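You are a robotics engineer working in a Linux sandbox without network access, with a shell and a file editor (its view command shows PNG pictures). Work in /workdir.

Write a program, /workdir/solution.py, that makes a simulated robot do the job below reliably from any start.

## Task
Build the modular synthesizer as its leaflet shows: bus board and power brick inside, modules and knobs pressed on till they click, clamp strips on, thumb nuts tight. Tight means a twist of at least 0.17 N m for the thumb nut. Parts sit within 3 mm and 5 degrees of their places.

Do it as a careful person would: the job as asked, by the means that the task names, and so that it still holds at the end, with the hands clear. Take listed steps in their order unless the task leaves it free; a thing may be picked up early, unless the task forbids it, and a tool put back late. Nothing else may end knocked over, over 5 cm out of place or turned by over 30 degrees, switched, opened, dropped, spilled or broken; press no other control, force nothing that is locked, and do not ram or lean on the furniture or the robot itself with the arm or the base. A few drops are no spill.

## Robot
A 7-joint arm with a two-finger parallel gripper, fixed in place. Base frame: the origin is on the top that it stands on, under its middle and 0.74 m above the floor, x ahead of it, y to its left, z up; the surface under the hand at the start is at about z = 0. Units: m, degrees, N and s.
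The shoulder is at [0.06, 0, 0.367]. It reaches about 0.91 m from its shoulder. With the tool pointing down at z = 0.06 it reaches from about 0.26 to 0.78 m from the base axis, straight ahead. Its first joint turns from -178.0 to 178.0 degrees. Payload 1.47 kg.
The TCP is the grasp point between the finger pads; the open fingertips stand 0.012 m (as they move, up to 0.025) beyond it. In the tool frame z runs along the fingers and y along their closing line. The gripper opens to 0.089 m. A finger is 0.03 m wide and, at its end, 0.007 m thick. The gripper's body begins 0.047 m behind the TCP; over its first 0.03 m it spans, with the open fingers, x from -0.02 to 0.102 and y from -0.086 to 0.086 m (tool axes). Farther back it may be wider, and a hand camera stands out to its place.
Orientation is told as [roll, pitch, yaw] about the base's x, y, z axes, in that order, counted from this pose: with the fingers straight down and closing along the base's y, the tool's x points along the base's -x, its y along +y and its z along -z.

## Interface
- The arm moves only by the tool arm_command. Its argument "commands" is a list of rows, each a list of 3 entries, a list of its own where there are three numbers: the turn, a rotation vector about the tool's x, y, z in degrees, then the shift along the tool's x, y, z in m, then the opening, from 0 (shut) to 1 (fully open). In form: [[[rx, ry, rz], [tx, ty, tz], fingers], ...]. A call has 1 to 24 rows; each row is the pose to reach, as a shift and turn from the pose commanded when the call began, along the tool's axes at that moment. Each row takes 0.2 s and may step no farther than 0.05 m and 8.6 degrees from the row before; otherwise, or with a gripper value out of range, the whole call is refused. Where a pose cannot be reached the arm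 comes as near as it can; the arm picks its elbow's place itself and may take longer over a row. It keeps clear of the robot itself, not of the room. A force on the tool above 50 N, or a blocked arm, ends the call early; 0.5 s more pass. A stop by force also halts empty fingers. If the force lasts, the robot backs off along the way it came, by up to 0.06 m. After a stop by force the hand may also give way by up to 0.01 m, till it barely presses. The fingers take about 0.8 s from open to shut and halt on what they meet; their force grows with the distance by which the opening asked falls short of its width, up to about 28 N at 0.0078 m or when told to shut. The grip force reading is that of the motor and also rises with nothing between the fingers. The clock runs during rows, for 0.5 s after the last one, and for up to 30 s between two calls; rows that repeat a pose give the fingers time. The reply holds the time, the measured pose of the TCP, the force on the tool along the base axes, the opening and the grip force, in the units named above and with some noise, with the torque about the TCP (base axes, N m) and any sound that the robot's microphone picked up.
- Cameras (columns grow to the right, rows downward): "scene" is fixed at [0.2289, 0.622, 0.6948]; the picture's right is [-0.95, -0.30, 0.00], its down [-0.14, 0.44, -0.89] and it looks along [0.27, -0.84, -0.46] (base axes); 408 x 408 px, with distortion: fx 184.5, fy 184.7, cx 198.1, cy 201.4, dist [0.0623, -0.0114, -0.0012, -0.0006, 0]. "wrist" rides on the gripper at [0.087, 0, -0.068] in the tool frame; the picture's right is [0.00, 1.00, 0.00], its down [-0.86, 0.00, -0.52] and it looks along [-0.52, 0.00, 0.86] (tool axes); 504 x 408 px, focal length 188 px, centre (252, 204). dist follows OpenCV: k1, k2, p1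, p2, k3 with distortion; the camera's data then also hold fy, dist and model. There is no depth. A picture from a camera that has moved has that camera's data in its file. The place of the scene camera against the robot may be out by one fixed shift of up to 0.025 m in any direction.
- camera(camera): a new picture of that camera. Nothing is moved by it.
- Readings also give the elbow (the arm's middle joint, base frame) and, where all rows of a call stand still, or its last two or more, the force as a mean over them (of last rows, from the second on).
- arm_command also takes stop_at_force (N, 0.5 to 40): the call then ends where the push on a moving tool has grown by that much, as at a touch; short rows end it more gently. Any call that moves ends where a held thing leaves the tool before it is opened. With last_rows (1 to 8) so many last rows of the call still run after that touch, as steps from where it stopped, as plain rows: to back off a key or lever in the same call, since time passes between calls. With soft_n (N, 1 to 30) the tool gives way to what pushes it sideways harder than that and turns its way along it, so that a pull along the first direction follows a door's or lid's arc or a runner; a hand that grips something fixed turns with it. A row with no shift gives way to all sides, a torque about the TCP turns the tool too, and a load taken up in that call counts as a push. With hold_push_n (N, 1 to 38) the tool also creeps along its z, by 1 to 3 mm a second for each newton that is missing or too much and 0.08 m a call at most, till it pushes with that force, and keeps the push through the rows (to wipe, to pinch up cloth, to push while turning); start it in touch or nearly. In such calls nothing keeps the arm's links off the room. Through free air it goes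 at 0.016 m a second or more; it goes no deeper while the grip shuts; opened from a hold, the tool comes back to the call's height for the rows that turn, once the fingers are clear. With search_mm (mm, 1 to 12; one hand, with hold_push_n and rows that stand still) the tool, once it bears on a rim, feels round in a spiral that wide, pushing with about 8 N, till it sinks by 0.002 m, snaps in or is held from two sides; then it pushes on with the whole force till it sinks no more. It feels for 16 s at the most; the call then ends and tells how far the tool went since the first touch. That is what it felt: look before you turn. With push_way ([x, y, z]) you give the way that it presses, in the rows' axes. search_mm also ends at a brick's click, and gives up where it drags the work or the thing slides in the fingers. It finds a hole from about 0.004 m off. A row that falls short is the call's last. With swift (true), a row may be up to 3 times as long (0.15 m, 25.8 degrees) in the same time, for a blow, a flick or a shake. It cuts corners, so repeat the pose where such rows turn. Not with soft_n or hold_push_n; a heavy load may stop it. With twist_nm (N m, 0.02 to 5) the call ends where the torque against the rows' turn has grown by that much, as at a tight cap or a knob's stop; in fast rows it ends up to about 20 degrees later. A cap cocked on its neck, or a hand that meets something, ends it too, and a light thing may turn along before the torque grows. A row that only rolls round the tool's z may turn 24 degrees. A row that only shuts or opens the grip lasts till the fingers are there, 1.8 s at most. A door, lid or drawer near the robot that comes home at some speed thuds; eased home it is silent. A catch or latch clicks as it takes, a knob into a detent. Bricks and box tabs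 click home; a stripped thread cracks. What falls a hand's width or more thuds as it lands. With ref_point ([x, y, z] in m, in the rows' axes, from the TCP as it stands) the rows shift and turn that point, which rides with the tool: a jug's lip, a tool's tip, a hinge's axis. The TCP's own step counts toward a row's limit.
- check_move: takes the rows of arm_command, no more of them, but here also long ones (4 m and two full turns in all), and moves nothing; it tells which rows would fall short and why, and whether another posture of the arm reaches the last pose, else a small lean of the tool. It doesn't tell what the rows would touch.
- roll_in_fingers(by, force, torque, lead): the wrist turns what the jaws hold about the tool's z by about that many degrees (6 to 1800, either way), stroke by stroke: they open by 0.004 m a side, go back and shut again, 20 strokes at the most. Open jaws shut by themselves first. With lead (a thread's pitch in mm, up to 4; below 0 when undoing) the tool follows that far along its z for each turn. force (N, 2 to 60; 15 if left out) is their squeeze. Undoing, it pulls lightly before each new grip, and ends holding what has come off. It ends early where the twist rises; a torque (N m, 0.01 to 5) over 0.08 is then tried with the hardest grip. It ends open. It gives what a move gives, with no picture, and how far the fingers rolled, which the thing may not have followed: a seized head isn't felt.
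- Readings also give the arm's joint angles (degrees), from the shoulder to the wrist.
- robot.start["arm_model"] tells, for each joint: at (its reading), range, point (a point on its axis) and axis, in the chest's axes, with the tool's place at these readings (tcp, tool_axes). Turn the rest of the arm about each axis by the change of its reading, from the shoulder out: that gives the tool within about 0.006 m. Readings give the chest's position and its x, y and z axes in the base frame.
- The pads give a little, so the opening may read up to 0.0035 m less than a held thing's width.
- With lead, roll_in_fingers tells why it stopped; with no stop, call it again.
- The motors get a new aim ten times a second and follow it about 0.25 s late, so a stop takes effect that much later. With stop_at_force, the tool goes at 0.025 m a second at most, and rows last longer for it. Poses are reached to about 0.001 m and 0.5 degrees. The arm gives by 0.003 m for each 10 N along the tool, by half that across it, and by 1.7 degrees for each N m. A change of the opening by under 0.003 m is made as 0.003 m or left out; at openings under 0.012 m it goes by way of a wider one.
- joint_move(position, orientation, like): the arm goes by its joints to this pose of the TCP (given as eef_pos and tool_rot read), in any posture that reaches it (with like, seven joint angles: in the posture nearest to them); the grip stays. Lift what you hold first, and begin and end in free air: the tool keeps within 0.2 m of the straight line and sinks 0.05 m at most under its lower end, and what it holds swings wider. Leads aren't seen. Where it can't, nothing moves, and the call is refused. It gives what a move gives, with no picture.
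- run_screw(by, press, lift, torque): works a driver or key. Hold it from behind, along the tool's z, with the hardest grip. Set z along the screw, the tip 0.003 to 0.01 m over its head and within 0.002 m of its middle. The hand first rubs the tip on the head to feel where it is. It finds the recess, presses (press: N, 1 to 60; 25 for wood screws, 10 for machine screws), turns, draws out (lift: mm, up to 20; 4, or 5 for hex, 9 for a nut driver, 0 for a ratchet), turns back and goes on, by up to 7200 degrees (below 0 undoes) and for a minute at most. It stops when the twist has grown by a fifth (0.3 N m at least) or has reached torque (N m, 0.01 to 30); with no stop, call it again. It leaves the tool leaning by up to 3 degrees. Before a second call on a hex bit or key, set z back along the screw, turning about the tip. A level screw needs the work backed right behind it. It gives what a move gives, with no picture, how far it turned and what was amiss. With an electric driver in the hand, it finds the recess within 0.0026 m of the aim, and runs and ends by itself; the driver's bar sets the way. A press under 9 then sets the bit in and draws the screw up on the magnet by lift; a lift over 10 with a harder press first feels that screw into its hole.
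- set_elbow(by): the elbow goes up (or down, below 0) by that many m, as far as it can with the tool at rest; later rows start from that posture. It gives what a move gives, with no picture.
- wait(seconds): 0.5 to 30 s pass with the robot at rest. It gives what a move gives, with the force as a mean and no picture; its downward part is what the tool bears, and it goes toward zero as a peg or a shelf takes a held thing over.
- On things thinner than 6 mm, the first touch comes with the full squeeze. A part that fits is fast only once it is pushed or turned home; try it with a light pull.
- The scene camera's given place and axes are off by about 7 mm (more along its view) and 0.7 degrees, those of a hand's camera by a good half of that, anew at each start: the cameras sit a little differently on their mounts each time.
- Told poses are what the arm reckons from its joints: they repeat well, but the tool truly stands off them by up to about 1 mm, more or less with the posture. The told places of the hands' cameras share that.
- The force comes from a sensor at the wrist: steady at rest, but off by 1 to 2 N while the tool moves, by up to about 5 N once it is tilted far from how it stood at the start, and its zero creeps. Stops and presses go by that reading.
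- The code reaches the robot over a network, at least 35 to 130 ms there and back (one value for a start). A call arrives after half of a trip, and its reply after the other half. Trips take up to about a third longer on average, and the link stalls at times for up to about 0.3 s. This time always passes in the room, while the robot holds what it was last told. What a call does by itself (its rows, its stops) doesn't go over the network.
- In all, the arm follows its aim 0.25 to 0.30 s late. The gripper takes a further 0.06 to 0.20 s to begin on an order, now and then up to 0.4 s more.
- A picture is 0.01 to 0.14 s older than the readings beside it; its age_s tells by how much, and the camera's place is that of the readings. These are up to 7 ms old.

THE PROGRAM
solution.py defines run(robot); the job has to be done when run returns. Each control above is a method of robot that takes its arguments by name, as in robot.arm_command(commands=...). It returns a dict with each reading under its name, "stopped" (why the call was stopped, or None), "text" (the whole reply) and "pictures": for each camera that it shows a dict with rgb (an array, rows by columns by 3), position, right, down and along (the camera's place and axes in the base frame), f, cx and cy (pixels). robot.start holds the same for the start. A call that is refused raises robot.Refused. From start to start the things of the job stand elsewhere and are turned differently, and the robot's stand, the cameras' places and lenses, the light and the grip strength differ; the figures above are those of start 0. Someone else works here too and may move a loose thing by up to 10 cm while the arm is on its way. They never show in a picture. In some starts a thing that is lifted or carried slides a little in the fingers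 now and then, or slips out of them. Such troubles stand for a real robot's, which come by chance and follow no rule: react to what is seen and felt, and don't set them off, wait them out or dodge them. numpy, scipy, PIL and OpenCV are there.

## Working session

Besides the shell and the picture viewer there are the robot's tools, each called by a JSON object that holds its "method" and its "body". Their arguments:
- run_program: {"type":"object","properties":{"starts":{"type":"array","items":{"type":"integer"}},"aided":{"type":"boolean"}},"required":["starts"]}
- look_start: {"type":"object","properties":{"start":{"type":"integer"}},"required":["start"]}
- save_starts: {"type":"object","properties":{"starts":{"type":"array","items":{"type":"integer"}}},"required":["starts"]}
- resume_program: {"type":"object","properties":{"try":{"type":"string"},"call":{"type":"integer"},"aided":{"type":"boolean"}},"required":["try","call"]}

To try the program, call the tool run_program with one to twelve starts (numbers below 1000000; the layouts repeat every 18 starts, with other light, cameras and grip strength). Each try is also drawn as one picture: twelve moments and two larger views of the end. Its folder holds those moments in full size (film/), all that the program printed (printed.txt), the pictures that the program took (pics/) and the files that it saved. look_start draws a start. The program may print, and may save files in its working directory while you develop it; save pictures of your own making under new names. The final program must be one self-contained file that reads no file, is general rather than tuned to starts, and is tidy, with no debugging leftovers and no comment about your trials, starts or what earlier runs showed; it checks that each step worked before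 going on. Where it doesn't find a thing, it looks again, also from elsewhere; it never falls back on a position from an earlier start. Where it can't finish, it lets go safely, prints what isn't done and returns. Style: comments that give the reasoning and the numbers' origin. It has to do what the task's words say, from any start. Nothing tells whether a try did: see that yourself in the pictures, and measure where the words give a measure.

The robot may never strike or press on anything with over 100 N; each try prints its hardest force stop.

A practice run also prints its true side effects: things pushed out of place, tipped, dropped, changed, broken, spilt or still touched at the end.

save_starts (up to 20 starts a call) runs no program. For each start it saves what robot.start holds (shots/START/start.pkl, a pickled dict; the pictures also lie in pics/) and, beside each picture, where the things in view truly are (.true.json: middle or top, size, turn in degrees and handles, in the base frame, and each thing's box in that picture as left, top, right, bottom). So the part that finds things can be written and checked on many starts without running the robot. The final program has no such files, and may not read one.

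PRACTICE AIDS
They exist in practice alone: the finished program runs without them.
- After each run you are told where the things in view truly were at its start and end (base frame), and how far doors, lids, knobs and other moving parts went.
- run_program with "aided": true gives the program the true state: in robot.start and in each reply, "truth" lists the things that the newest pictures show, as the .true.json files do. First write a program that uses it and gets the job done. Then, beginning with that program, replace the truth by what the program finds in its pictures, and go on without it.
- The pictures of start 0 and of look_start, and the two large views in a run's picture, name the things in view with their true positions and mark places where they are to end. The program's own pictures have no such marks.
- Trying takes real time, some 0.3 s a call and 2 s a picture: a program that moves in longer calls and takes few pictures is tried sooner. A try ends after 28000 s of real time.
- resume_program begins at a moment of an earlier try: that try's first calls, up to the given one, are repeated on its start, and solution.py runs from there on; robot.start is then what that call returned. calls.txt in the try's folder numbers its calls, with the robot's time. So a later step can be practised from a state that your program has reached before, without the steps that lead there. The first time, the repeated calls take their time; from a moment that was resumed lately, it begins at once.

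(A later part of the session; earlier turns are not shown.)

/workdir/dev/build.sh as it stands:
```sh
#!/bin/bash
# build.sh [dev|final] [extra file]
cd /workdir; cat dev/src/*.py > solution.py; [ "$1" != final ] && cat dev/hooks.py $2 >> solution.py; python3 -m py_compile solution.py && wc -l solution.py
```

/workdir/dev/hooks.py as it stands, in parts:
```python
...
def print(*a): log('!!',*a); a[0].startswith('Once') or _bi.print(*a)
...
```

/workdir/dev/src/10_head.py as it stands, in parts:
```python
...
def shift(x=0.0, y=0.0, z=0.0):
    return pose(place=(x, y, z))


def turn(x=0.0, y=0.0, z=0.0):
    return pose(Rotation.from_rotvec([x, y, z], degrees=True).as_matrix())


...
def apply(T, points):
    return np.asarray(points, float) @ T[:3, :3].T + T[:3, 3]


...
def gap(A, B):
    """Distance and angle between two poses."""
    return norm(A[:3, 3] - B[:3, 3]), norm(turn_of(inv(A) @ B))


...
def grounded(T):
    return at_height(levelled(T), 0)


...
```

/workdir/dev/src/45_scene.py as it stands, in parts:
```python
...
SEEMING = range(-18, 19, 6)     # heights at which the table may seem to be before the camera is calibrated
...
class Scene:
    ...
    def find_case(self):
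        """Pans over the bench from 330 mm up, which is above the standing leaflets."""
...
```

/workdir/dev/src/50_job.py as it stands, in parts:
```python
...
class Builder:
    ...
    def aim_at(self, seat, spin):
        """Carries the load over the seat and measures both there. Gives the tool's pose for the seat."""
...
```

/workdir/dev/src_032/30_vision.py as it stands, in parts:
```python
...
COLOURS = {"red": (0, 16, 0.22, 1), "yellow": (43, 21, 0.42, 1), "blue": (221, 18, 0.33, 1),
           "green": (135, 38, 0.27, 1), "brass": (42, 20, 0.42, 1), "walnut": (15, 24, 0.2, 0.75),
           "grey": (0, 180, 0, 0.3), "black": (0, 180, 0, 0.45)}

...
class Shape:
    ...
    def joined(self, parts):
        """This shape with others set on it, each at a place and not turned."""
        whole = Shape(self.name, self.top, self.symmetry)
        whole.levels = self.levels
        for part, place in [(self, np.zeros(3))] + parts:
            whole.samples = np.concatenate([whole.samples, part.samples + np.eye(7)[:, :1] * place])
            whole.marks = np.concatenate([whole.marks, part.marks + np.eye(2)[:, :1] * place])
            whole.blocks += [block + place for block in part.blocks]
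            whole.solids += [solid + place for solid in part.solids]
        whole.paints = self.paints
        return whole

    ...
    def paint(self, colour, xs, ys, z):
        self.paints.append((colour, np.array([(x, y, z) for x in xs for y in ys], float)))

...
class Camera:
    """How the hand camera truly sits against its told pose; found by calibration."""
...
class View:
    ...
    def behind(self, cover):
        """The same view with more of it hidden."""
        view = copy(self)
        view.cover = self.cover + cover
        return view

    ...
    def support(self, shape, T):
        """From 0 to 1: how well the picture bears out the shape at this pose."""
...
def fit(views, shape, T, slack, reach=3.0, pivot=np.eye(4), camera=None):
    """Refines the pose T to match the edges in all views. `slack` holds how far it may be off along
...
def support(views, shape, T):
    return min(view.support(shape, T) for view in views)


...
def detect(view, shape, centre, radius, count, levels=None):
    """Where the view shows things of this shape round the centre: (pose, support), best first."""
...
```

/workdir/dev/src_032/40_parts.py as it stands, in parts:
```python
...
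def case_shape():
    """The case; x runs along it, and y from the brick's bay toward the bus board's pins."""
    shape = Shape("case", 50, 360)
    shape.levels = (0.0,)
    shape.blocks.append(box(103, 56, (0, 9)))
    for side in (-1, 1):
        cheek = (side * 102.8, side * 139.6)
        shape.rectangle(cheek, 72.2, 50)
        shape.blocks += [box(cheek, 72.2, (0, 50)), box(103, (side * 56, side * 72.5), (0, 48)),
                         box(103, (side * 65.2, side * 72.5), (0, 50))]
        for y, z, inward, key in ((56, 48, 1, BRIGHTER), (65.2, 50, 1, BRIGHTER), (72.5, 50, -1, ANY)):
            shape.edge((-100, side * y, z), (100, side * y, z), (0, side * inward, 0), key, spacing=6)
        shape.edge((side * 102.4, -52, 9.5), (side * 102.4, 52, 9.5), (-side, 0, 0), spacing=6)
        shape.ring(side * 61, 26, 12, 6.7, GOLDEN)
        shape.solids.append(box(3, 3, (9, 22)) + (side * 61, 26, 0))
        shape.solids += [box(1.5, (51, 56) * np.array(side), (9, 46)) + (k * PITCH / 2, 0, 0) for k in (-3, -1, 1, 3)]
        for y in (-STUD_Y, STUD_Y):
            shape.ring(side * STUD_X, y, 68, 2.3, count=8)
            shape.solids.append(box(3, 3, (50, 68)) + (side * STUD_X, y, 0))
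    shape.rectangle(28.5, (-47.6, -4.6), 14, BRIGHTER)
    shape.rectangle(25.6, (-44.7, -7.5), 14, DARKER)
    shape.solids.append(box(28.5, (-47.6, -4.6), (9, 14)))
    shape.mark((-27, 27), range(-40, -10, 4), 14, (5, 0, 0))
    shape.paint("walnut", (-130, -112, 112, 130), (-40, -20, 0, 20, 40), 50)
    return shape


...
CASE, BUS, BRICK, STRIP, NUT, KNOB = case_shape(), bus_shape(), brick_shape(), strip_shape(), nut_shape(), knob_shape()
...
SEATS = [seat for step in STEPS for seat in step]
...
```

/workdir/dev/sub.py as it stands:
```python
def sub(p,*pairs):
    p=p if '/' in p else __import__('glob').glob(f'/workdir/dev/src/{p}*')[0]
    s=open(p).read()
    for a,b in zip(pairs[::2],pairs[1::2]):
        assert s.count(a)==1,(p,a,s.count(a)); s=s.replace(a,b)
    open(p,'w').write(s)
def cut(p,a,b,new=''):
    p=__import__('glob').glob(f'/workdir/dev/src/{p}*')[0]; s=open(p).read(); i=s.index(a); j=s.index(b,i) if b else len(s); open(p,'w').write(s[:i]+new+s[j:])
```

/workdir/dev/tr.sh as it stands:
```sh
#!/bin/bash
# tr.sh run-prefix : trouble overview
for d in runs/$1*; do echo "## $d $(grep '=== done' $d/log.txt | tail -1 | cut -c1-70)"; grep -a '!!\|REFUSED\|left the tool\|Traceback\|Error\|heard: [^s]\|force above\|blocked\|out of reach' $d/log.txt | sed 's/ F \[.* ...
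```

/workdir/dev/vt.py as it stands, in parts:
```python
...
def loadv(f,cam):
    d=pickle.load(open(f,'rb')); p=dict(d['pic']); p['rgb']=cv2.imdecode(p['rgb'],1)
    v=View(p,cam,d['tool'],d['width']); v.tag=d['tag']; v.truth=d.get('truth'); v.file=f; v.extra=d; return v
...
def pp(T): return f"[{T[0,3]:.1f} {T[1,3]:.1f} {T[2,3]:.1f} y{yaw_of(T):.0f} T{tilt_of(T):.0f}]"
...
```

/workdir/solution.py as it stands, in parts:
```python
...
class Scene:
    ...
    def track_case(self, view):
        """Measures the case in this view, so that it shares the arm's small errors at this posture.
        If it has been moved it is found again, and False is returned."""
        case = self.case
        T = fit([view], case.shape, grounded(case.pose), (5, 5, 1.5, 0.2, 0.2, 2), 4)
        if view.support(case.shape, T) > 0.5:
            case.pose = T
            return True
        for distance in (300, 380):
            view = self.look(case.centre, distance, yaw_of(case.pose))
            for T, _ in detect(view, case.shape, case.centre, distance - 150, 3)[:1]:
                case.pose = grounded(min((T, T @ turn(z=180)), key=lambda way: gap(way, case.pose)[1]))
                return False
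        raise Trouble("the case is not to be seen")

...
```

View /workdir/v/a.png

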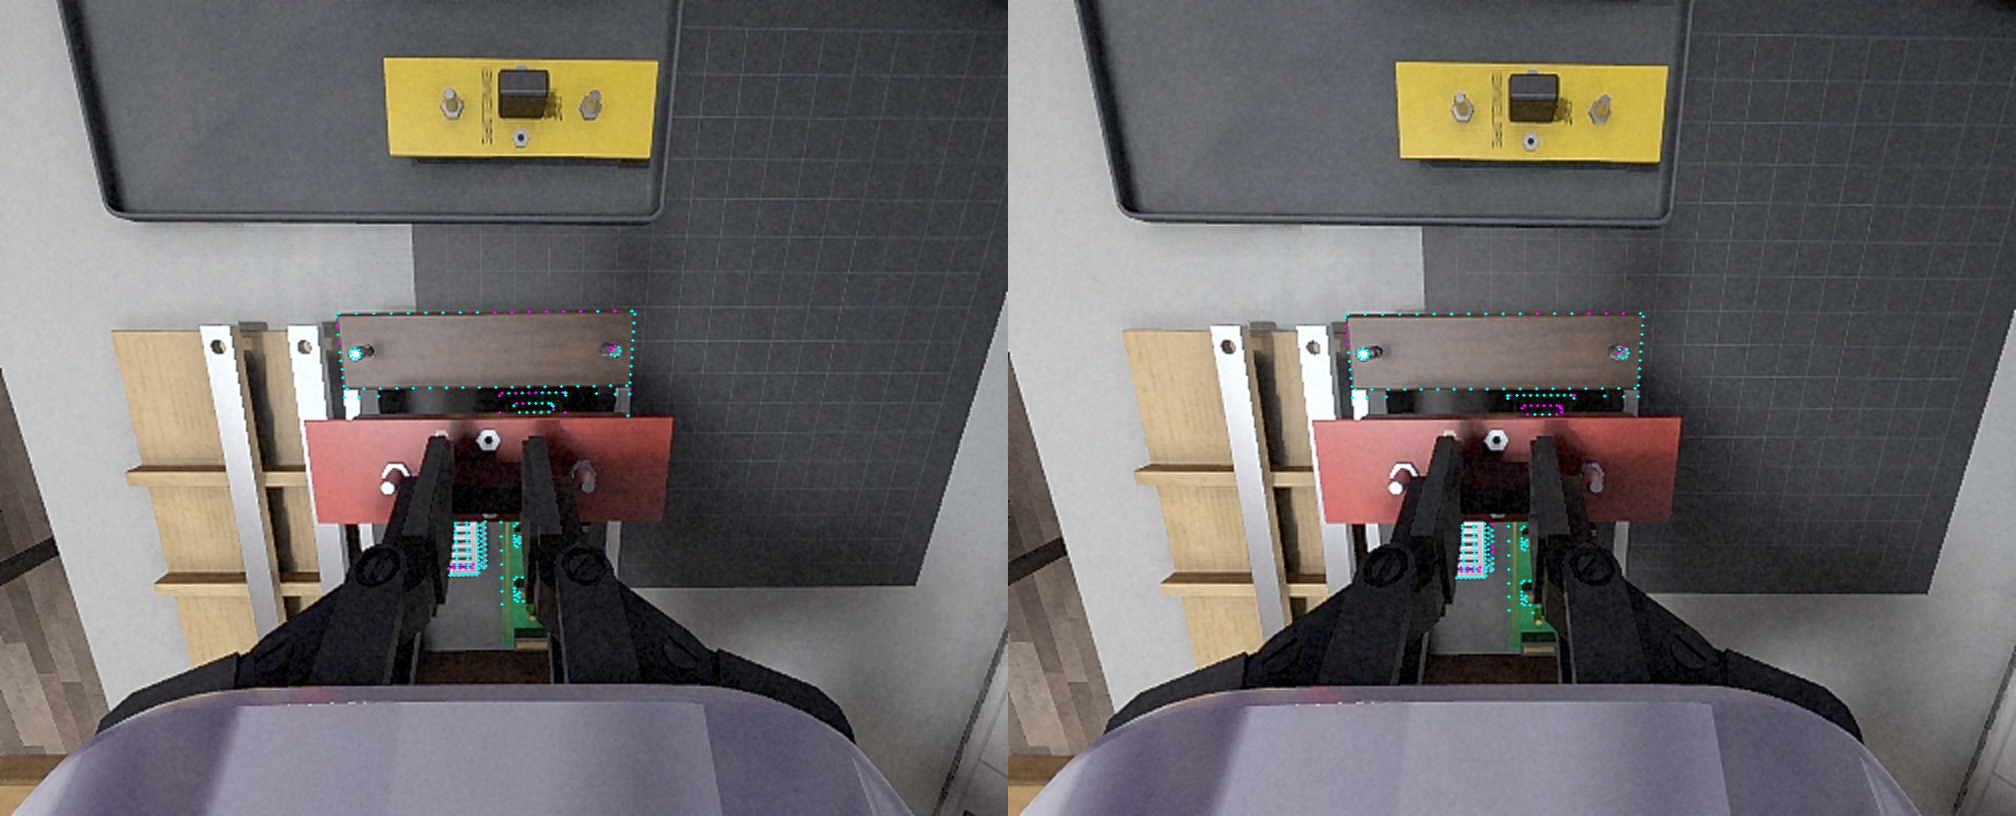

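```bash
cd /workdir; cat > /tmp/e.py <<'E'
exec(open('/workdir/dev/sub.py').read())
sub('40','''    shape.paint("walnut", (-130, -112, 112, 130), (-40, -20, 0, 20, 40), 50)
''','')
sub('30',''', "walnut": (15, 24, 0.2, 0.75),
           "grey"''',''',
           "grey"''','''        whole.paints = self.paints
''','')
E
python3 /tmp/e.py; grep -n -A3 '^COLOURS' dev/src/30_vision.py; cat > /tmp/a5.py <<'E'
exec(open('/workdir/dev/vt.py').read())
for d in sorted(glob.glob('/workdir/runs/033*'))[int(sys.argv[1])::2]:
    run=d.split('/')[-1]; out=[]
    for f in sorted(glob.glob(d+'/v*find_case.pkl'))[:5]:
        v=loadv(f,Camera()); b=round(np.degrees(np.arctan2(*v.extra['tool'][1::-1,3]))); t0=time.time()
        F=detect(v,CASE,apply(turn(z=b),(450,0,0)),280,3,SEEMING[::3]); out.append(f"{b}:{[(round(s,2),pp(T)) for T,s in F]} {time.time()-t0:.0f}s")
    print(run[-3:],*out)
    names={s.shape.name:s.shape for s in SEATS}; S=[]
    for f in sorted(glob.glob(d+'/v*aim_at.pkl')):
        cam=Camera(); v=loadv(f,cam); x=v.extra; cam.error=x['error']; C=CASE.joined([(SEATS[k].shape,np.array(SEATS[k].place,float)) for k in x['built']])
        w=v.behind([(x['tool']@x['load'][1],names[x['load'][0]].bulk)]); T=fit([w],C,grounded(x['case']),(5,5,1.5,.2,.2,2),4)
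        W=fit([w],C,grounded(x['case'])@shift(0,12)@turn(z=2),(5,5,1.5,.2,.2,2),4)
        S.append((w.support(C,T),w.support(C,W) if gap(W,T)[0]>2 else 0))
    if S: print('    true',np.sort(np.array(S)[:,0])[:4].round(2),'wrong',np.sort(np.array(S)[:,1])[-4:].round(2))
E
python3 /tmp/a5.py 0 > /tmp/o0 & python3 /tmp/a5.py 1 > /tmp/o1; wait; cat /tmp/o0 /tmp/o1
```

```text
20:COLOURS = {"red": (0, 16, 0.22, 1), "yellow": (43, 21, 0.42, 1), "blue": (221, 18, 0.33, 1),
21-           "green": (135, 38, 0.27, 1), "brass": (42, 20, 0.42, 1),
22-           "grey": (0, 180, 0, 0.3), "black": (0, 180, 0, 0.45)}
23-
111 -40:[(np.float64(0.89), '[472.8 -158.2 -9.6 y135 T0]')] 3s
    true [0.74 0.74 0.75 0.75] wrong [0.53 0.55 0.55 0.56]
113 -40:[(np.float64(0.85), '[479.6 -161.2 -4.5 y135 T0]')] 3s
    true [0.69 0.7  0.7  0.7 ] wrong [0.48 0.51 0.51 0.54]
115 -40:[(np.float64(0.91), '[225.7 -352.2 -1.2 y90 T0]')] 3s
    true [0.68 0.7  0.72 0.72] wrong [0.46 0.47 0.51 0.51]
117 -40:[(np.float64(0.86), '[469.8 -155.9 -7.5 y136 T0]')] 3s
    true [0.69 0.71 0.71 0.72] wrong [0.48 0.49 0.51 0.53]
119 -40:[(np.float64(0.88), '[476.3 -150.2 -0.5 y136 T0]')] 3s
    true [0.75 0.76 0.77 0.77] wrong [0.56 0.56 0.59 0.6 ]
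121 -40:[(np.float64(0.89), '[472.7 -165.5 -11.0 y135 T0]')] 3s
    true [0.76 0.76 0.77 0.77] wrong [0.52 0.53 0.54 0.58]
112 -40:[(np.float64(0.92), '[219.5 -353.1 -4.5 y90 T0]')] 3s
    true [0.7  0.7  0.73 0.73] wrong [0.46 0.49 0.5  0.56]
114 -40:[(np.float64(0.91), '[466.4 -152.9 3.4 y136 T0]')] 3s
    true [0.74 0.75 0.75 0.78] wrong [0.51 0.52 0.53 0.54]
116 -40:[(np.float64(0.89), '[220.6 -407.3 -2.7 y90 T0]')] 3s -5:[] 3s -75:[(np.float64(0.88), '[215.6 -405.7 -5.6 y90 T0]')] 3s 30:[] 3s 65:[] 3s
118 -40:[(np.float64(0.93), '[225.7 -339.0 12.4 y92 T1]')] 3s -5:[] 3s -75:[(np.float64(0.84), '[225.5 -339.5 11.8 y92 T0]')] 3s 30:[] 3s 65:[] 3s
120 -40:[(np.float64(0.92), '[216.7 -346.3 -1.0 y90 T1]')] 3s
    true [0.69 0.7  0.71 0.71] wrong [0.48 0.51 0.52 0.56]
122 -40:[(np.float64(0.96), '[221.0 -350.8 -3.5 y90 T0]')] 2s
    true [0.72 0.72 0.73 0.75] wrong [0.49 0.5  0.52 0.59]
```

```bash
cd /workdir; grep -ah ' case True' runs/027*/log.txt runs/033*/log.txt | awk '{print $4}' | sort -n | uniq -c | head -24 | tr '\n' ';'; echo; grep -ac ' case False' runs/027*/log.txt runs/033*/log.txt | tr '\n' ' '; echo; grep -ah 'sits\|review' runs/027*/log.txt runs/033*/log.txt | grep -a 'True\|False' | sed 's/ module//; s/thumb //; s/clamp //; s/power //; s/ board//' | awk '{k=$3; v=$5; if($4=="False")f[k]++; if(!(k in m)||v<m[k])m[k]=v; n[k]++; if(v<0.55)l[k]++} END{for(k in m)print k,n[k],"min",m[k],"low",l[k],"false",f[k]}'
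```

```text
      1 0.51;      1 0.58;      1 0.6;      1 0.61;      1 0.62;      1 0.64;      2 0.65;      2 0.66;      4 0.67;      8 0.68;     21 0.69;     29 0.7;     41 0.71;     64 0.72;     51 0.73;     56 0.74;     84 0.75;     61 0.76;     73 0.77;     78 0.78;     96 0.79;    103 0.8;     66 0.81;     56 0.82;
runs/027_start101/log.txt:0 runs/027_start102/log.txt:0 runs/027_start103/log.txt:0 runs/027_start104/log.txt:2 runs/027_start105/log.txt:0 runs/027_start106/log.txt:0 runs/027_start107/log.txt:0 runs/027_start108/log.txt:0 runs/027_start109/log.txt:0 runs/027_start110/log.txt:1 runs/027_start111/log.txt:0 runs/027_start112/log.txt:1 runs/033_start111/log.txt:0 runs/033_start112/log.txt:0 runs/033_start113/log.txt:0 runs/033_start114/log.txt:0 runs/033_start115/log.txt:0 runs/033_start116/log.txt:0 runs/033_start117/log.txt:0 runs/033_start118/log.txt:0 runs/033_start119/log.txt:6 runs/033_start120/log.txt:0 runs/033_start121/log.txt:0 runs/033_start122/log.txt:0 
strip 84 min 0.68 low  false 
brick 44 min 0.81 low  false 
nut 245 min 0.49 low 2 false 
red 43 min 0.87 low  false 
white 42 min 0.77 low  false 
yellow 43 min 0.9 low  false 
bus 44 min 0.71 low  false 
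knob 280 min 0.81 low  false 
green 42 min 0.8 low  false 
blue 43 min 0.88 low  false 
```

```bash
cd /workdir; cat > /tmp/e.py <<'E'
exec(open('/workdir/dev/sub.py').read())
sub('45','view.support(case.shape, T) > 0.5:','view.support(case.shape, T) > 0.55:      # with only its long edges matched it gets about half')
sub('30','''"green": (135, 38, 0.27, 1), "brass": (42, 20, 0.42, 1),
           "grey": (0, 180, 0, 0.3), "black"''','''"green": (135, 38, 0.27, 1), "brass": (42, 20, 0.42, 1), "grey": (0, 180, 0, 0.3),
           "black"''')
E
python3 /tmp/e.py; dev/build.sh dev; python3 -c "import ast;ast.parse(open('solution.py').read())"; df -h /workdir | tail -1; du -sh runs
```

```text
1905 solution.py
/dev/vda        252G  8.1G   74G  10% /
6.7G	runs
```

{"method": "run_program", "body": {"starts": [116,118,123,124,125,126,127,128,129,130,131,132]}}

```text
start 116: the program ran to its end; ended at 1353 s after 668 calls; force stops 0; side effects: none; picture: runs/034_start116/film.png
truly, at the start (base frame, m): synthesizer case middle [0.22, -0.4, 0.034], turned 90.0 degrees; bus board middle [0.472, -0.314, 0.012], turned 111.0 degrees; power brick middle [0.359, -0.62, 0.013], turned 90.0 degrees; clamp strip middle [0.389, -0.414, 0.022], turned 91.0 degrees; clamp strip middle [0.342, -0.415, 0.022], turned 91.0 degrees; red oscillator module middle [0.36, -0.696, 0.026], turned 90.0 degrees; blue filter module middle [0.218, -0.695, 0.026], turned 90.0 degrees; yellow envelope module middle [0.214, -0.608, 0.026], turned 102.0 degrees; white mixer module middle [0.359, -0.772, 0.026], turned 90.0 degrees; green delay module middle [0.217, -0.771, 0.026], turned 90.0 degrees; thumb nut middle [0.167, -0.191, 0.011], turned 84.0 degrees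; thumb nut middle [0.172, -0.142, 0.011], turned 84.0 degrees; thumb nut middle [0.177, -0.092, 0.011], turned 84.0 degrees; thumb nut middle [0.182, -0.042, 0.011], turned 84.0 degrees; encoder knob middle [0.276, -0.203, 0.013], turned 84.0 degrees; encoder knob middle [0.281, -0.153, 0.013], turned 84.0 degrees
truly, at the end (base frame, m): synthesizer case middle [0.219, -0.399, 0.034], turned 89.0 degrees; clamp strip middle [0.161, -0.399, 0.053], turned 89.0 degrees; clamp strip middle [0.277, -0.4, 0.053], turned 89.0 degrees; red oscillator module middle [0.218, -0.48, 0.05], turned 89.0 degrees; blue filter module middle [0.218, -0.439, 0.05], turned 89.0 degrees; yellow envelope module middle [0.219, -0.399, 0.05], turned 89.0 degrees; white mixer module middle [0.22, -0.317, 0.05], turned 89.0 degrees; green delay module middle [0.219, -0.358, 0.05], turned 89.0 degrees; thumb nut middle [0.275, -0.521, 0.064], turned 7.0 degrees; thumb nut middle [0.159, -0.52, 0.064], turned 24.0 degrees; thumb nut middle [0.278, -0.277, 0.064], turned -7.0 degrees; thumb nut middle [0.162, -0.276, 0.064], turned 23.0 degrees; encoder knob middle [0.278, -0.203, 0.013], turned 87.0 degrees; encoder knob middle [0.281, -0.153, 0.013], turned 84.0 degrees; encoder knob middle [0.227, -0.147, 0.013], turned 84.0 degrees; encoder knob middle [0.287, -0.103, 0.013], turned 84.0 degrees
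Stopped: the knob could not be fitted.
Not fitted: knob, knob, knob, knob, knob, knob

start 118: the program ran to its end; ended at 1254 s after 497 calls; force stops 0; side effects: none; picture: runs/034_start118/film.png
truly, at the start (base frame, m): synthesizer case middle [0.226, -0.339, 0.034], turned 92.0 degrees; bus board middle [0.476, -0.331, 0.025], turned 85.0 degrees; power brick middle [0.356, -0.587, 0.013], turned 98.0 degrees; clamp strip middle [0.405, -0.339, 0.022], turned 90.0 degrees; clamp strip middle [0.358, -0.339, 0.022], turned 90.0 degrees; red oscillator module middle [0.351, -0.647, 0.026], turned 90.0 degrees; blue filter module middle [0.209, -0.647, 0.026], turned 90.0 degrees; yellow envelope module middle [0.209, -0.571, 0.026], turned 90.0 degrees; white mixer module middle [0.351, -0.723, 0.026], turned 90.0 degrees; green delay module middle [0.209, -0.723, 0.026], turned 90.0 degrees; thumb nut middle [0.195, -0.142, 0.011], turned 90.0 degrees; thumb nut middle [0.195, -0.092, 0.011], turned 90.0 degrees; thumb nut middle [0.195, -0.042, 0.011], turned 90.0 degrees; thumb nut middle [0.195, 0.008, 0.011], turned 90.0 degrees; encoder knob middle [0.305, -0.142, 0.013], turned 90.0 degrees; encoder knob middle [0.305, -0.092, 0.013], turned 90.0 degrees
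truly, at the end (base frame, m): synthesizer case middle [0.224, -0.339, 0.034], turned 93.0 degrees; bus board middle [0.198, -0.34, 0.019], turned 93.0 degrees; power brick middle [0.25, -0.338, 0.017], turned -87.0 degrees; clamp strip middle [0.166, -0.341, 0.053], turned 93.0 degrees; clamp strip middle [0.283, -0.337, 0.053], turned 93.0 degrees; red oscillator module middle [0.228, -0.42, 0.05], turned 93.0 degrees; blue filter module middle [0.226, -0.38, 0.05], turned 93.0 degrees; yellow envelope module middle [0.224, -0.339, 0.05], turned 93.0 degrees; white mixer module middle [0.22, -0.257, 0.05], turned 93.0 degrees; green delay module middle [0.222, -0.298, 0.05], turned 93.0 degrees; thumb nut middle [0.288, -0.458, 0.064], turned -15.0 degrees; thumb nut middle [0.16, -0.22, 0.064], turned 14.0 degrees; thumb nut middle [0.172, -0.464, 0.064], turned 2.0 degrees; thumb nut middle [0.276, -0.214, 0.064], turned 48.0 degrees; encoder knob middle [0.187, -0.259, 0.06], turned -161.0 degrees; encoder knob middle [0.189, -0.3, 0.06], turned 108.0 degrees
The synthesizer is built.

start 123: the program ran to its end; ended at 1200 s after 511 calls; force stops 0; side effects: none; picture: runs/034_start123/film.png
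truly, at the start (base frame, m): synthesizer case middle [0.474, -0.163, 0.034], turned 135.0 degrees; bus board middle [0.741, -0.106, 0.016], turned -41.0 degrees; power brick middle [0.699, -0.23, 0.013], turned -171.0 degrees; clamp strip middle [0.613, -0.053, 0.022], turned 139.0 degrees; clamp strip middle [0.582, -0.088, 0.022], turned 139.0 degrees; red oscillator module middle [0.776, -0.28, 0.026], turned 135.0 degrees; blue filter module middle [0.676, -0.38, 0.026], turned 135.0 degrees; yellow envelope module middle [0.605, -0.332, 0.026], turned 132.0 degrees; white mixer module middle [0.83, -0.334, 0.026], turned 135.0 degrees; green delay module middle [0.73, -0.434, 0.026], turned 135.0 degrees; thumb nut middle [0.299, -0.044, 0.011], turned 133.0 degrees; thumb nut middle [0.265, -0.007, 0.011], turned 133.0 degrees; thumb nut middle [0.231, 0.03, 0.011], turned 133.0 degrees; thumb nut middle [0.197, 0.067, 0.011], turned 133.0 degrees; encoder knob middle [0.38, 0.031, 0.013], turned 133.0 degrees; encoder knob middle [0.346, 0.068, 0.013], turned 133.0 degrees
truly, at the end (base frame, m): synthesizer case middle [0.474, -0.163, 0.034], turned 135.0 degrees; bus board middle [0.456, -0.181, 0.019], turned -45.0 degrees; power brick middle [0.492, -0.144, 0.017], turned -45.0 degrees; clamp strip middle [0.433, -0.204, 0.053], turned 135.0 degrees; clamp strip middle [0.516, -0.122, 0.054], turned 135.0 degrees; red oscillator module middle [0.532, -0.22, 0.05], turned 135.0 degrees; blue filter module middle [0.503, -0.192, 0.05], turned 135.0 degrees; yellow envelope module middle [0.474, -0.163, 0.05], turned 135.0 degrees; white mixer module middle [0.416, -0.105, 0.05], turned 135.0 degrees; green delay module middle [0.445, -0.134, 0.05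], turned 135.0 degrees; thumb nut middle [0.428, -0.036, 0.064], turned 123.0 degrees; thumb nut middle [0.601, -0.207, 0.064], turned 78.0 degrees; thumb nut middle [0.346, -0.118, 0.064], turned 72.0 degrees; thumb nut middle [0.52, -0.29, 0.064], turned 86.0 degrees; encoder knob middle [0.393, -0.129, 0.06], turned 42.0 degrees; encoder knob middle [0.421, -0.158, 0.06], turned 164.0 degrees
The synthesizer is built.

start 124: the program ran to its end; ended at 1249 s after 518 calls; force stops 0; side effects: none; picture: runs/034_start124/film.png
truly, at the start (base frame, m): synthesizer case middle [0.474, -0.163, 0.034], turned 135.0 degrees; bus board middle [0.632, 0.019, 0.025], turned 131.0 degrees; power brick middle [0.722, -0.227, 0.013], turned 135.0 degrees; clamp strip middle [0.591, -0.017, 0.022], turned 131.0 degrees; clamp strip middle [0.555, -0.048, 0.022], turned 131.0 degrees; red oscillator module middle [0.776, -0.28, 0.026], turned 135.0 degrees; blue filter module middle [0.676, -0.38, 0.026], turned 135.0 degrees; yellow envelope module middle [0.622, -0.327, 0.026], turned 135.0 degrees; white mixer module middle [0.83, -0.334, 0.026], turned 135.0 degrees; green delay module middle [0.73, -0.434, 0.026], turned 135.0 degrees; thumb nut middle [0.309, -0.033, 0.011], turned 135.0 degrees; thumb nut middle [0.274, 0.002, 0.011], turned 135.0 degrees; thumb nut middle [0.238, 0.038, 0.011], turned 135.0 degrees; thumb nut middle [0.203, 0.073, 0.011], turned 135.0 degrees; encoder knob middle [0.387, 0.045, 0.013], turned 135.0 degrees; encoder knob middle [0.351, 0.08, 0.013], turned 135.0 degrees
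truly, at the end (base frame, m): synthesizer case middle [0.472, -0.163, 0.034], turned 135.0 degrees; bus board middle [0.454, -0.182, 0.019], turned 135.0 degrees; power brick middle [0.491, -0.145, 0.017], turned 135.0 degrees; clamp strip middle [0.432, -0.205, 0.053], turned 134.0 degrees; clamp strip middle [0.514, -0.124, 0.053], turned 135.0 degrees; red oscillator module middle [0.53, -0.222, 0.05], turned 135.0 degrees; blue filter module middle [0.501, -0.192, 0.05], turned 135.0 degrees; yellow envelope module middle [0.472, -0.163, 0.05], turned 134.0 degrees; white mixer module middle [0.415, -0.105, 0.05], turned 135.0 degrees; green delay module middle [0.444, -0.134, 0.05], turned 135.0 degrees; thumb nut middle [0.517, -0.291, 0.064], turned 124.0 degrees; thumb nut middle [0.345, -0.117, 0.064], turned 57.0 degrees; thumb nut middle [0.599, -0.21, 0.064], turned 105.0 degrees; thumb nut middle [0.428, -0.036, 0.064], turned 105.0 degrees; encoder knob middle [0.449, -0.187, 0.06], turned -137.0 degrees; encoder knob middle [0.42, -0.158, 0.06], turned 164.0 degrees
The synthesizer is built.

start 125: the program ran to its end; ended at 1320 s after 521 calls; force stops 0; side effects: none; picture: runs/034_start125/film.png
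truly, at the start (base frame, m): synthesizer case middle [0.474, -0.163, 0.034], turned 135.0 degrees; bus board middle [0.634, 0.018, 0.025], turned 135.0 degrees; power brick middle [0.748, -0.196, 0.013], turned 82.0 degrees; clamp strip middle [0.595, -0.021, 0.022], turned 135.0 degrees; clamp strip middle [0.562, -0.054, 0.022], turned 135.0 degrees; red oscillator module middle [0.776, -0.28, 0.026], turned 135.0 degrees; blue filter module middle [0.676, -0.38, 0.026], turned 135.0 degrees; yellow envelope module middle [0.622, -0.327, 0.026], turned 135.0 degrees; white mixer module middle [0.83, -0.334, 0.026], turned 135.0 degrees; green delay module middle [0.73, -0.434, 0.026], turned 135.0 degrees; thumb nut middle [0.309, -0.033, 0.011], turned 135.0 degrees; thumb nut middle [0.274, 0.002, 0.011], turned 135.0 degrees; thumb nut middle [0.238, 0.038, 0.011], turned 135.0 degrees; thumb nut middle [0.203, 0.073, 0.011], turned 135.0 degrees; encoder knob middle [0.387, 0.045, 0.013], turned 135.0 degrees; encoder knob middle [0.351, 0.08, 0.013], turned 135.0 degrees
truly, at the end (base frame, m): synthesizer case middle [0.471, -0.163, 0.034], turned 134.0 degrees; bus board middle [0.453, -0.182, 0.019], turned 134.0 degrees; power brick middle [0.49, -0.145, 0.017], turned 134.0 degrees; clamp strip middle [0.431, -0.204, 0.053], turned 134.0 degrees; clamp strip middle [0.514, -0.123, 0.053], turned 134.0 degrees; red oscillator module middle [0.528, -0.222, 0.05], turned 134.0 degrees; blue filter module middle [0.5, -0.193, 0.05], turned 134.0 degrees; yellow envelope module middle [0.471, -0.163, 0.05], turned 134.0 degrees; white mixer module middle [0.415, -0.105, 0.05], turned 134.0 degrees; green delay module middle [0.443, -0.134, 0.05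], turned 133.0 degrees; thumb nut middle [0.345, -0.116, 0.064], turned 107.0 degrees; thumb nut middle [0.428, -0.035, 0.064], turned 105.0 degrees; thumb nut middle [0.598, -0.211, 0.064], turned 103.0 degrees; thumb nut middle [0.515, -0.291, 0.064], turned 105.0 degrees; encoder knob middle [0.391, -0.127, 0.06], turned 60.0 degrees; encoder knob middle [0.448, -0.186, 0.06], turned 163.0 degrees
The synthesizer is built.

start 126: the program ran to its end; ended at 1229 s after 507 calls; force stops 0; side effects: none; picture: runs/034_start126/film.png
truly, at the start (base frame, m): synthesizer case middle [0.474, -0.163, 0.034], turned 135.0 degrees; bus board middle [0.68, 0.005, 0.016], turned -38.0 degrees; power brick middle [0.711, -0.249, 0.013], turned -166.0 degrees; clamp strip middle [0.608, -0.056, 0.022], turned 142.0 degrees; clamp strip middle [0.579, -0.093, 0.022], turned 142.0 degrees; red oscillator module middle [0.776, -0.28, 0.026], turned 135.0 degrees; blue filter module middle [0.676, -0.38, 0.026], turned 135.0 degrees; yellow envelope module middle [0.622, -0.327, 0.026], turned 135.0 degrees; white mixer module middle [0.83, -0.334, 0.026], turned 135.0 degrees; green delay module middle [0.73, -0.434, 0.026], turned 135.0 degrees; thumb nut middle [0.309, -0.033, 0.011], turned 135.0 degrees; thumb nut middle [0.274, 0.002, 0.011], turned 135.0 degrees; thumb nut middle [0.238, 0.038, 0.011], turned 135.0 degrees; thumb nut middle [0.203, 0.073, 0.011], turned 135.0 degrees; encoder knob middle [0.387, 0.045, 0.013], turned 135.0 degrees; encoder knob middle [0.351, 0.08, 0.013], turned 135.0 degrees
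truly, at the end (base frame, m): synthesizer case middle [0.474, -0.163, 0.034], turned 135.0 degrees; bus board middle [0.455, -0.182, 0.019], turned 135.0 degrees; power brick middle [0.492, -0.144, 0.017], turned -45.0 degrees; clamp strip middle [0.516, -0.123, 0.053], turned 135.0 degrees; clamp strip middle [0.433, -0.204, 0.053], turned 135.0 degrees; red oscillator module middle [0.531, -0.221, 0.05], turned 135.0 degrees; blue filter module middle [0.502, -0.192, 0.05], turned 135.0 degrees; yellow envelope module middle [0.474, -0.163, 0.05], turned 135.0 degrees; white mixer module middle [0.416, -0.105, 0.05], turned 135.0 degrees; green delay module middle [0.445, -0.134, 0.05], turned 135.0 degrees; thumb nut middle [0.518, -0.29, 0.064], turned 119.0 degrees; thumb nut middle [0.347, -0.117, 0.064], turned 46.0 degrees; thumb nut middle [0.601, -0.209, 0.064], turned 107.0 degrees; thumb nut middle [0.429, -0.036, 0.064], turned 104.0 degrees; encoder knob middle [0.393, -0.128, 0.06], turned 46.0 degrees; encoder knob middle [0.45, -0.186, 0.06], turned 165.0 degrees
The synthesizer is built.

start 127: the program ran to its end; ended at 1188 s after 499 calls; force stops 0; side effects: none; picture: runs/034_start127/film.png
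truly, at the start (base frame, m): synthesizer case middle [0.474, -0.163, 0.034], turned 135.0 degrees; bus board middle [0.724, -0.042, 0.02], turned 118.0 degrees; power brick middle [0.722, -0.227, 0.013], turned 135.0 degrees; clamp strip middle [0.621, -0.034, 0.022], turned 134.0 degrees; clamp strip middle [0.588, -0.066, 0.022], turned 134.0 degrees; red oscillator module middle [0.776, -0.28, 0.026], turned 135.0 degrees; blue filter module middle [0.676, -0.38, 0.026], turned 135.0 degrees; yellow envelope module middle [0.622, -0.327, 0.026], turned 135.0 degrees; white mixer module middle [0.83, -0.334, 0.026], turned 135.0 degrees; green delay module middle [0.73, -0.434, 0.026], turned 135.0 degrees; thumb nut middle [0.301, -0.031, 0.011], turned 135.0 degrees; thumb nut middle [0.266, 0.005, 0.011], turned 135.0 degrees; thumb nut middle [0.231, 0.041, 0.011], turned 135.0 degrees; thumb nut middle [0.196, 0.076, 0.011], turned 135.0 degrees; encoder knob middle [0.379, 0.046, 0.013], turned 135.0 degrees; encoder knob middle [0.344, 0.082, 0.013], turned 135.0 degrees
truly, at the end (base frame, m): synthesizer case middle [0.473, -0.162, 0.034], turned 135.0 degrees; bus board middle [0.454, -0.181, 0.019], turned 135.0 degrees; power brick middle [0.491, -0.145, 0.017], turned 135.0 degrees; clamp strip middle [0.432, -0.204, 0.053], turned 135.0 degrees; clamp strip middle [0.514, -0.122, 0.053], turned 135.0 degrees; red oscillator module middle [0.53, -0.22, 0.05], turned 135.0 degrees; blue filter module middle [0.502, -0.191, 0.05], turned 135.0 degrees; yellow envelope module middle [0.473, -0.162, 0.05], turned 135.0 degrees; white mixer module middle [0.415, -0.105, 0.05], turned 135.0 degrees; green delay module middle [0.444, -0.134, 0.05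], turned 135.0 degrees; thumb nut middle [0.345, -0.117, 0.064], turned 100.0 degrees; thumb nut middle [0.6, -0.208, 0.064], turned 87.0 degrees; thumb nut middle [0.427, -0.035, 0.064], turned 75.0 degrees; thumb nut middle [0.518, -0.29, 0.064], turned 91.0 degrees; encoder knob middle [0.392, -0.128, 0.06], turned 44.0 degrees; encoder knob middle [0.42, -0.157, 0.06], turned 165.0 degrees
The synthesizer is built.

start 128: the program ran to its end; ended at 1295 s after 537 calls; force stops 0; side effects: none; picture: runs/034_start128/film.png
truly, at the start (base frame, m): synthesizer case middle [0.44, -0.121, 0.034], turned 134.0 degrees; bus board middle [0.642, 0.032, 0.022], turned 117.0 degrees; power brick middle [0.701, -0.207, 0.013], turned 128.0 degrees; clamp strip middle [0.572, -0.017, 0.022], turned 131.0 degrees; clamp strip middle [0.537, -0.048, 0.022], turned 131.0 degrees; red oscillator module middle [0.749, -0.266, 0.026], turned 128.0 degrees; blue filter module middle [0.636, -0.353, 0.026], turned 128.0 degrees; yellow envelope module middle [0.59, -0.293, 0.026], turned 128.0 degrees; white mixer module middle [0.795, -0.327, 0.026], turned 128.0 degrees; green delay module middle [0.683, -0.413, 0.026], turned 128.0 degrees; thumb nut middle [0.274, 0.002, 0.011], turned 135.0 degrees; thumb nut middle [0.238, 0.038, 0.011], turned 135.0 degrees; thumb nut middle [0.203, 0.073, 0.011], turned 135.0 degrees; thumb nut middle [0.168, 0.108, 0.011], turned 135.0 degrees; encoder knob middle [0.351, 0.08, 0.013], turned 135.0 degrees; encoder knob middle [0.316, 0.115, 0.013], turned 135.0 degrees
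truly, at the end (base frame, m): synthesizer case middle [0.439, -0.122, 0.034], turned 135.0 degrees; bus board middle [0.421, -0.14, 0.019], turned -45.0 degrees; power brick middle [0.457, -0.104, 0.017], turned 135.0 degrees; clamp strip middle [0.397, -0.164, 0.053], turned 135.0 degrees; clamp strip middle [0.479, -0.082, 0.053], turned 135.0 degrees; red oscillator module middle [0.496, -0.18, 0.05], turned 134.0 degrees; blue filter module middle [0.467, -0.151, 0.05], turned 135.0 degrees; yellow envelope module middle [0.439, -0.122, 0.05], turned 135.0 degrees; white mixer module middle [0.381, -0.064, 0.05], turned 135.0 degrees; green delay module middle [0.41, -0.093, 0.05], turned 135.0 degrees; thumb nut middle [0.312, -0.076, 0.064], turned 91.0 degrees; thumb nut middle [0.394, 0.006, 0.064], turned -13.0 degrees; thumb nut middle [0.483, -0.25, 0.064], turned 29.0 degrees; thumb nut middle [0.565, -0.168, 0.064], turned 91.0 degrees; encoder knob middle [0.358, -0.087, 0.06], turned 45.0 degrees; encoder knob middle [0.386, -0.116, 0.06], turned 150.0 degrees
The synthesizer is built.

start 129: the program ran to its end; ended at 1262 s after 527 calls; force stops 0; side effects: none; picture: runs/034_start129/film.png
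truly, at the start (base frame, m): synthesizer case middle [0.474, -0.163, 0.034], turned 135.0 degrees; bus board middle [0.64, -0.013, 0.025], turned 132.0 degrees; power brick middle [0.747, -0.216, 0.013], turned 120.0 degrees; clamp strip middle [0.599, -0.05, 0.022], turned 132.0 degrees; clamp strip middle [0.564, -0.082, 0.022], turned 132.0 degrees; red oscillator module middle [0.776, -0.28, 0.026], turned 135.0 degrees; blue filter module middle [0.676, -0.38, 0.026], turned 135.0 degrees; yellow envelope module middle [0.622, -0.327, 0.026], turned 135.0 degrees; white mixer module middle [0.83, -0.334, 0.026], turned 135.0 degrees; green delay module middle [0.73, -0.434, 0.026], turned 135.0 degrees; thumb nut middle [0.308, -0.035, 0.011], turned 136.0 degrees; thumb nut middle [0.272, -0.001, 0.011], turned 136.0 degrees; thumb nut middle [0.236, 0.034, 0.011], turned 136.0 degrees; thumb nut middle [0.2, 0.068, 0.011], turned 136.0 degrees; encoder knob middle [0.384, 0.044, 0.013], turned 136.0 degrees; encoder knob middle [0.348, 0.079, 0.013], turned 136.0 degrees
truly, at the end (base frame, m): synthesizer case middle [0.472, -0.163, 0.034], turned 135.0 degrees; bus board middle [0.454, -0.182, 0.019], turned 135.0 degrees; power brick middle [0.491, -0.146, 0.017], turned 135.0 degrees; clamp strip middle [0.514, -0.123, 0.054], turned 135.0 degrees; clamp strip middle [0.431, -0.205, 0.053], turned 135.0 degrees; red oscillator module middle [0.529, -0.221, 0.05], turned 135.0 degrees; blue filter module middle [0.5, -0.192, 0.05], turned 135.0 degrees; yellow envelope module middle [0.472, -0.163, 0.05], turned 135.0 degrees; white mixer module middle [0.414, -0.105, 0.05], turned 134.0 degrees; green delay module middle [0.443, -0.134, 0.05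], turned 135.0 degrees; thumb nut middle [0.345, -0.117, 0.064], turned 99.0 degrees; thumb nut middle [0.599, -0.209, 0.065], turned 100.0 degrees; thumb nut middle [0.427, -0.036, 0.064], turned 75.0 degrees; thumb nut middle [0.516, -0.291, 0.064], turned 93.0 degrees; encoder knob middle [0.419, -0.158, 0.06], turned -134.0 degrees; encoder knob middle [0.391, -0.128, 0.06], turned -14.0 degrees
The synthesizer is built.

start 130: the program ran to its end; ended at 1484 s after 565 calls; force stops 0; side effects: none; picture: runs/034_start130/film.png
truly, at the start (base frame, m): synthesizer case middle [0.22, -0.35, 0.034], turned 90.0 degrees; bus board middle [0.46, -0.436, 0.017], turned 73.0 degrees; power brick middle [0.346, -0.587, 0.013], turned 11.0 degrees; clamp strip middle [0.404, -0.328, 0.022], turned 87.0 degrees; clamp strip middle [0.357, -0.326, 0.022], turned 87.0 degrees; red oscillator module middle [0.361, -0.653, 0.026], turned 87.0 degrees; blue filter module middle [0.219, -0.647, 0.026], turned 87.0 degrees; yellow envelope module middle [0.045, -0.567, 0.022], turned -161.0 degrees; white mixer module middle [0.357, -0.729, 0.026], turned 87.0 degrees; green delay module middle [0.215, -0.723, 0.026], turned 87.0 degrees; thumb nut middle [0.195, -0.142, 0.011], turned 90.0 degrees; thumb nut middle [0.195, -0.092, 0.011], turned 90.0 degrees; thumb nut middle [0.195, -0.042, 0.011], turned 90.0 degrees; thumb nut middle [0.195, 0.008, 0.011], turned 90.0 degrees; encoder knob middle [0.305, -0.142, 0.013], turned 90.0 degrees; encoder knob middle [0.305, -0.092, 0.013], turned 90.0 degrees
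truly, at the end (base frame, m): synthesizer case middle [0.217, -0.35, 0.034], turned 90.0 degrees; bus board middle [0.191, -0.349, 0.019], turned 90.0 degrees; power brick middle [0.243, -0.35, 0.017], turned 89.0 degrees; clamp strip middle [0.158, -0.351, 0.053], turned 90.0 degrees; clamp strip middle [0.274, -0.35, 0.053], turned 90.0 degrees; red oscillator module middle [0.217, -0.432, 0.05], turned 90.0 degrees; blue filter module middle [0.217, -0.391, 0.05], turned 90.0 degrees; yellow envelope module middle [0.217, -0.35, 0.05], turned 89.0 degrees; white mixer module middle [0.217, -0.268, 0.05], turned 89.0 degrees; green delay module middle [0.217, -0.309, 0.05], turned 89.0 degrees; thumb nut middle [0.275, -0.228, 0.064], turned -71.0 degrees; thumb nut middle [0.275, -0.472, 0.064], turned -97.0 degrees; thumb nut middle [0.159, -0.472, 0.064], turned -3.0 degrees; thumb nut middle [0.159, -0.228, 0.064], turned 43.0 degrees; encoder knob middle [0.184, -0.309, 0.06], turned 180.0 degrees; encoder knob middle [0.184, -0.35, 0.06], turned 104.0 degrees
The synthesizer is built.

start 131: the program ran to its end; ended at 1228 s after 498 calls; force stops 0; side effects: none; picture: runs/034_start131/film.png
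truly, at the start (base frame, m): synthesizer case middle [0.474, -0.163, 0.034], turned 135.0 degrees; bus board middle [0.533, 0.115, 0.016], turned -54.0 degrees; power brick middle [0.746, -0.178, 0.013], turned -113.0 degrees; clamp strip middle [0.597, -0.02, 0.022], turned 143.0 degrees; clamp strip middle [0.568, -0.057, 0.022], turned 143.0 degrees; red oscillator module middle [0.775, -0.266, 0.026], turned 135.0 degrees; blue filter module middle [0.676, -0.367, 0.026], turned 135.0 degrees; yellow envelope module middle [0.622, -0.314, 0.026], turned 135.0 degrees; white mixer module middle [0.83, -0.32, 0.026], turned 135.0 degrees; green delay module middle [0.73, -0.421, 0.026], turned 135.0 degrees; thumb nut middle [0.294, -0.04, 0.011], turned 132.0 degrees; thumb nut middle [0.261, -0.003, 0.011], turned 132.0 degrees; thumb nut middle [0.228, 0.034, 0.011], turned 132.0 degrees; thumb nut middle [0.195, 0.072, 0.011], turned 132.0 degrees; encoder knob middle [0.376, 0.033, 0.013], turned 132.0 degrees; encoder knob middle [0.343, 0.07, 0.013], turned 132.0 degrees
truly, at the end (base frame, m): synthesizer case middle [0.473, -0.163, 0.034], turned 135.0 degrees; bus board middle [0.455, -0.182, 0.019], turned -45.0 degrees; power brick middle [0.492, -0.145, 0.017], turned -45.0 degrees; clamp strip middle [0.433, -0.205, 0.053], turned 135.0 degrees; clamp strip middle [0.515, -0.122, 0.053], turned 135.0 degrees; red oscillator module middle [0.531, -0.221, 0.05], turned 135.0 degrees; blue filter module middle [0.502, -0.192, 0.05], turned 135.0 degrees; yellow envelope module middle [0.473, -0.163, 0.05], turned 135.0 degrees; white mixer module middle [0.415, -0.105, 0.05], turned 135.0 degrees; green delay module middle [0.444, -0.134,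 0.05], turned 135.0 degrees; thumb nut middle [0.346, -0.118, 0.064], turned 119.0 degrees; thumb nut middle [0.6, -0.208, 0.064], turned 83.0 degrees; thumb nut middle [0.427, -0.036, 0.064], turned 72.0 degrees; thumb nut middle [0.518, -0.29, 0.064], turned 84.0 degrees; encoder knob middle [0.392, -0.129, 0.06], turned 40.0 degrees; encoder knob middle [0.421, -0.157, 0.06], turned 175.0 degrees
The synthesizer is built.

start 132: the program ran to its end; ended at 1250 s after 514 calls; force stops 0; side effects: none; picture: runs/034_start132/film.png
truly, at the start (base frame, m): synthesizer case middle [0.47, -0.155, 0.034], turned 136.0 degrees; bus board middle [0.655, 0.01, 0.025], turned 143.0 degrees; power brick middle [0.74, -0.219, 0.013], turned -159.0 degrees; clamp strip middle [0.621, -0.034, 0.022], turned 143.0 degrees; clamp strip middle [0.593, -0.071, 0.022], turned 143.0 degrees; red oscillator module middle [0.776, -0.28, 0.026], turned 135.0 degrees; blue filter module middle [0.676, -0.38, 0.026], turned 135.0 degrees; yellow envelope module middle [0.622, -0.327, 0.026], turned 135.0 degrees; white mixer module middle [0.83, -0.334, 0.026], turned 135.0 degrees; green delay module middle [0.73, -0.434, 0.026], turned 135.0 degrees; thumb nut middle [0.309, -0.033, 0.011], turned 135.0 degrees; thumb nut middle [0.274, 0.002, 0.011], turned 135.0 degrees; thumb nut middle [0.238, 0.038, 0.011], turned 135.0 degrees; thumb nut middle [0.203, 0.073, 0.011], turned 135.0 degrees; encoder knob middle [0.387, 0.045, 0.013], turned 135.0 degrees; encoder knob middle [0.351, 0.08, 0.013], turned 135.0 degrees
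truly, at the end (base frame, m): synthesizer case middle [0.469, -0.155, 0.034], turned 136.0 degrees; bus board middle [0.451, -0.174, 0.019], turned 136.0 degrees; power brick middle [0.487, -0.137, 0.017], turned -44.0 degrees; clamp strip middle [0.429, -0.198, 0.053], turned 136.0 degrees; clamp strip middle [0.509, -0.114, 0.053], turned 136.0 degrees; red oscillator module middle [0.527, -0.212, 0.05], turned 136.0 degrees; blue filter module middle [0.498, -0.184, 0.05], turned 136.0 degrees; yellow envelope module middle [0.469, -0.155, 0.05], turned 136.0 degrees; white mixer module middle [0.41, -0.099, 0.05], turned 136.0 degrees; green delay module middle [0.439, -0.127, 0.05], turned 136.0 degrees; thumb nut middle [0.421, -0.029, 0.064], turned 124.0 degrees; thumb nut middle [0.34, -0.113, 0.064], turned 42.0 degrees; thumb nut middle [0.516, -0.282, 0.064], turned 80.0 degrees; thumb nut middle [0.597, -0.198, 0.064], turned 151.0 degrees; encoder knob middle [0.387, -0.122, 0.06], turned 47.0 degrees; encoder knob middle [0.416, -0.151, 0.06], turned 167.0 degrees
The synthesizer is built.
```

```bash
cd /workdir; dev/tr.sh 034 12; grep -a '=== ' runs/034_start116/log.txt | tail -4
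```

```text
## runs/034_start116 1037.4 === done knob [-81. -33.  52.] real 1566 cpu 112
 108.0 !! the power brick is not where it was.
 287.2 !! the white module is not where it was.
 303.7 #138 arm_17 [-63.2 232.6 143.7 y90.5 T38.7] heard: thud | stopped in row 17: the held thing left the tool
 305.2 !! the white module slipped out of the fingers.
 852.8 !! the thumb nut is not where it was.
1062.1 #416 arm_20 [200.8 -52.3 94.6 y166.4 T9.8] out of reach, approached as far as the arm can: row 2 (row 2: the arm 
1063.0 #417 arm_2 [200.6 -52.5 94.5 y166.4 T9.8] out of reach, approached as far as the arm can: row 1 (row 1: the arm w
1063.9 #418 arm_19 [200.7 -52.5 95.7 y166.4 T9.8] out of reach, approached as far as the arm can: row 1 (row 1: the arm 
1066.2 #420 arm_19 [200.7 -52.5 95.7 y166.4 T9.8] out of reach, approached as far as the arm can: row 1 (row 1: the arm 
1067.1 #421 arm_2 [200.7 -52.5 95.7 y166.4 T9.8] out of reach, approached as far as the arm can: row 1 (row 1: the arm w
1068.0 #422 arm_19 [200.7 -52.5 95.7 y166.4 T9.8] out of reach, approached as far as the arm can: row 1 (row 1: the arm 
1070.3 #424 arm_19 [200.7 -52.5 95.7 y166.4 T9.8] out of reach, approached as far as the arm can: row 1 (row 1: the arm 
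## runs/034_start118 1248.0 === done knob [81. 33. 52.] real 1881 cpu 132
1254.4 !! The synthesizer is built.
## runs/034_start123 1191.7 === done knob [81. 33. 52.] real 1799 cpu 138
 316.5 !! the white module is not where it was.
1199.7 !! The synthesizer is built.
## runs/034_start124 1242.7 === done knob [81. 33. 52.] real 1886 cpu 138
1249.0 !! The synthesizer is built.
## runs/034_start125 1312.1 === done knob [81. 33. 52.] real 1996 cpu 137
1320.4 !! The synthesizer is built.
## runs/034_start126 1222.8 === done knob [81. 33. 52.] real 1841 cpu 104
1229.1 !! The synthesizer is built.
## runs/034_start127 1181.8 === done knob [81. 33. 52.] real 1785 cpu 136
 440.3 !! the thumb nut is not where it was.
1187.8 !! The synthesizer is built.
## runs/034_start128 1286.7 === done knob [81. 33. 52.] real 1913 cpu 130
 139.7 #55 arm_13 [-290.1 -102.6 144.4 y-94.5 T10.8] stopped in row 4: the held thing left the tool
 141.1 !! the red module slipped out of the fingers.
 608.4 !! the fingers did not get hold of the thumb nut.
1295.5 !! The synthesizer is built.
## runs/034_start129 1256.0 === done knob [81. 33. 52.] real 1889 cpu 137
 107.6 !! the fingers did not get hold of the power brick.
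1262.2 !! The synthesizer is built.
## runs/034_start130 1477.5 === done knob [81. 33. 52.] real 2015 cpu 191
 637.1 !! the thumb nut is not seen in its seat.
1207.2 !! the knob is not where it was.
1484.2 !! The synthesizer is built.
## runs/034_start131 1219.1 === done knob [81. 33. 52.] real 1787 cpu 107
 105.1 #39 arm_18 [-188.0 -162.3 120.2 y-142.7 T2.5] heard: thud | stopped in row 6: the held thing left the tool
 106.6 !! the power brick slipped out of the fingers.
1227.5 !! The synthesizer is built.
## runs/034_start132 1241.2 === done knob [81. 33. 52.] real 1872 cpu 133
1249.5 !! The synthesizer is built.
 989.9 === done thumb nut [-122.  -58.   58.] real 1512 cpu 109
 992.4 === install knob [-81. -33.  52.] real 1515 cpu 111
1037.4 === done knob [-81. -33.  52.] real 1566 cpu 112
1037.4 === install knob [-81.  33.  52.] real 1566 cpu 112
```

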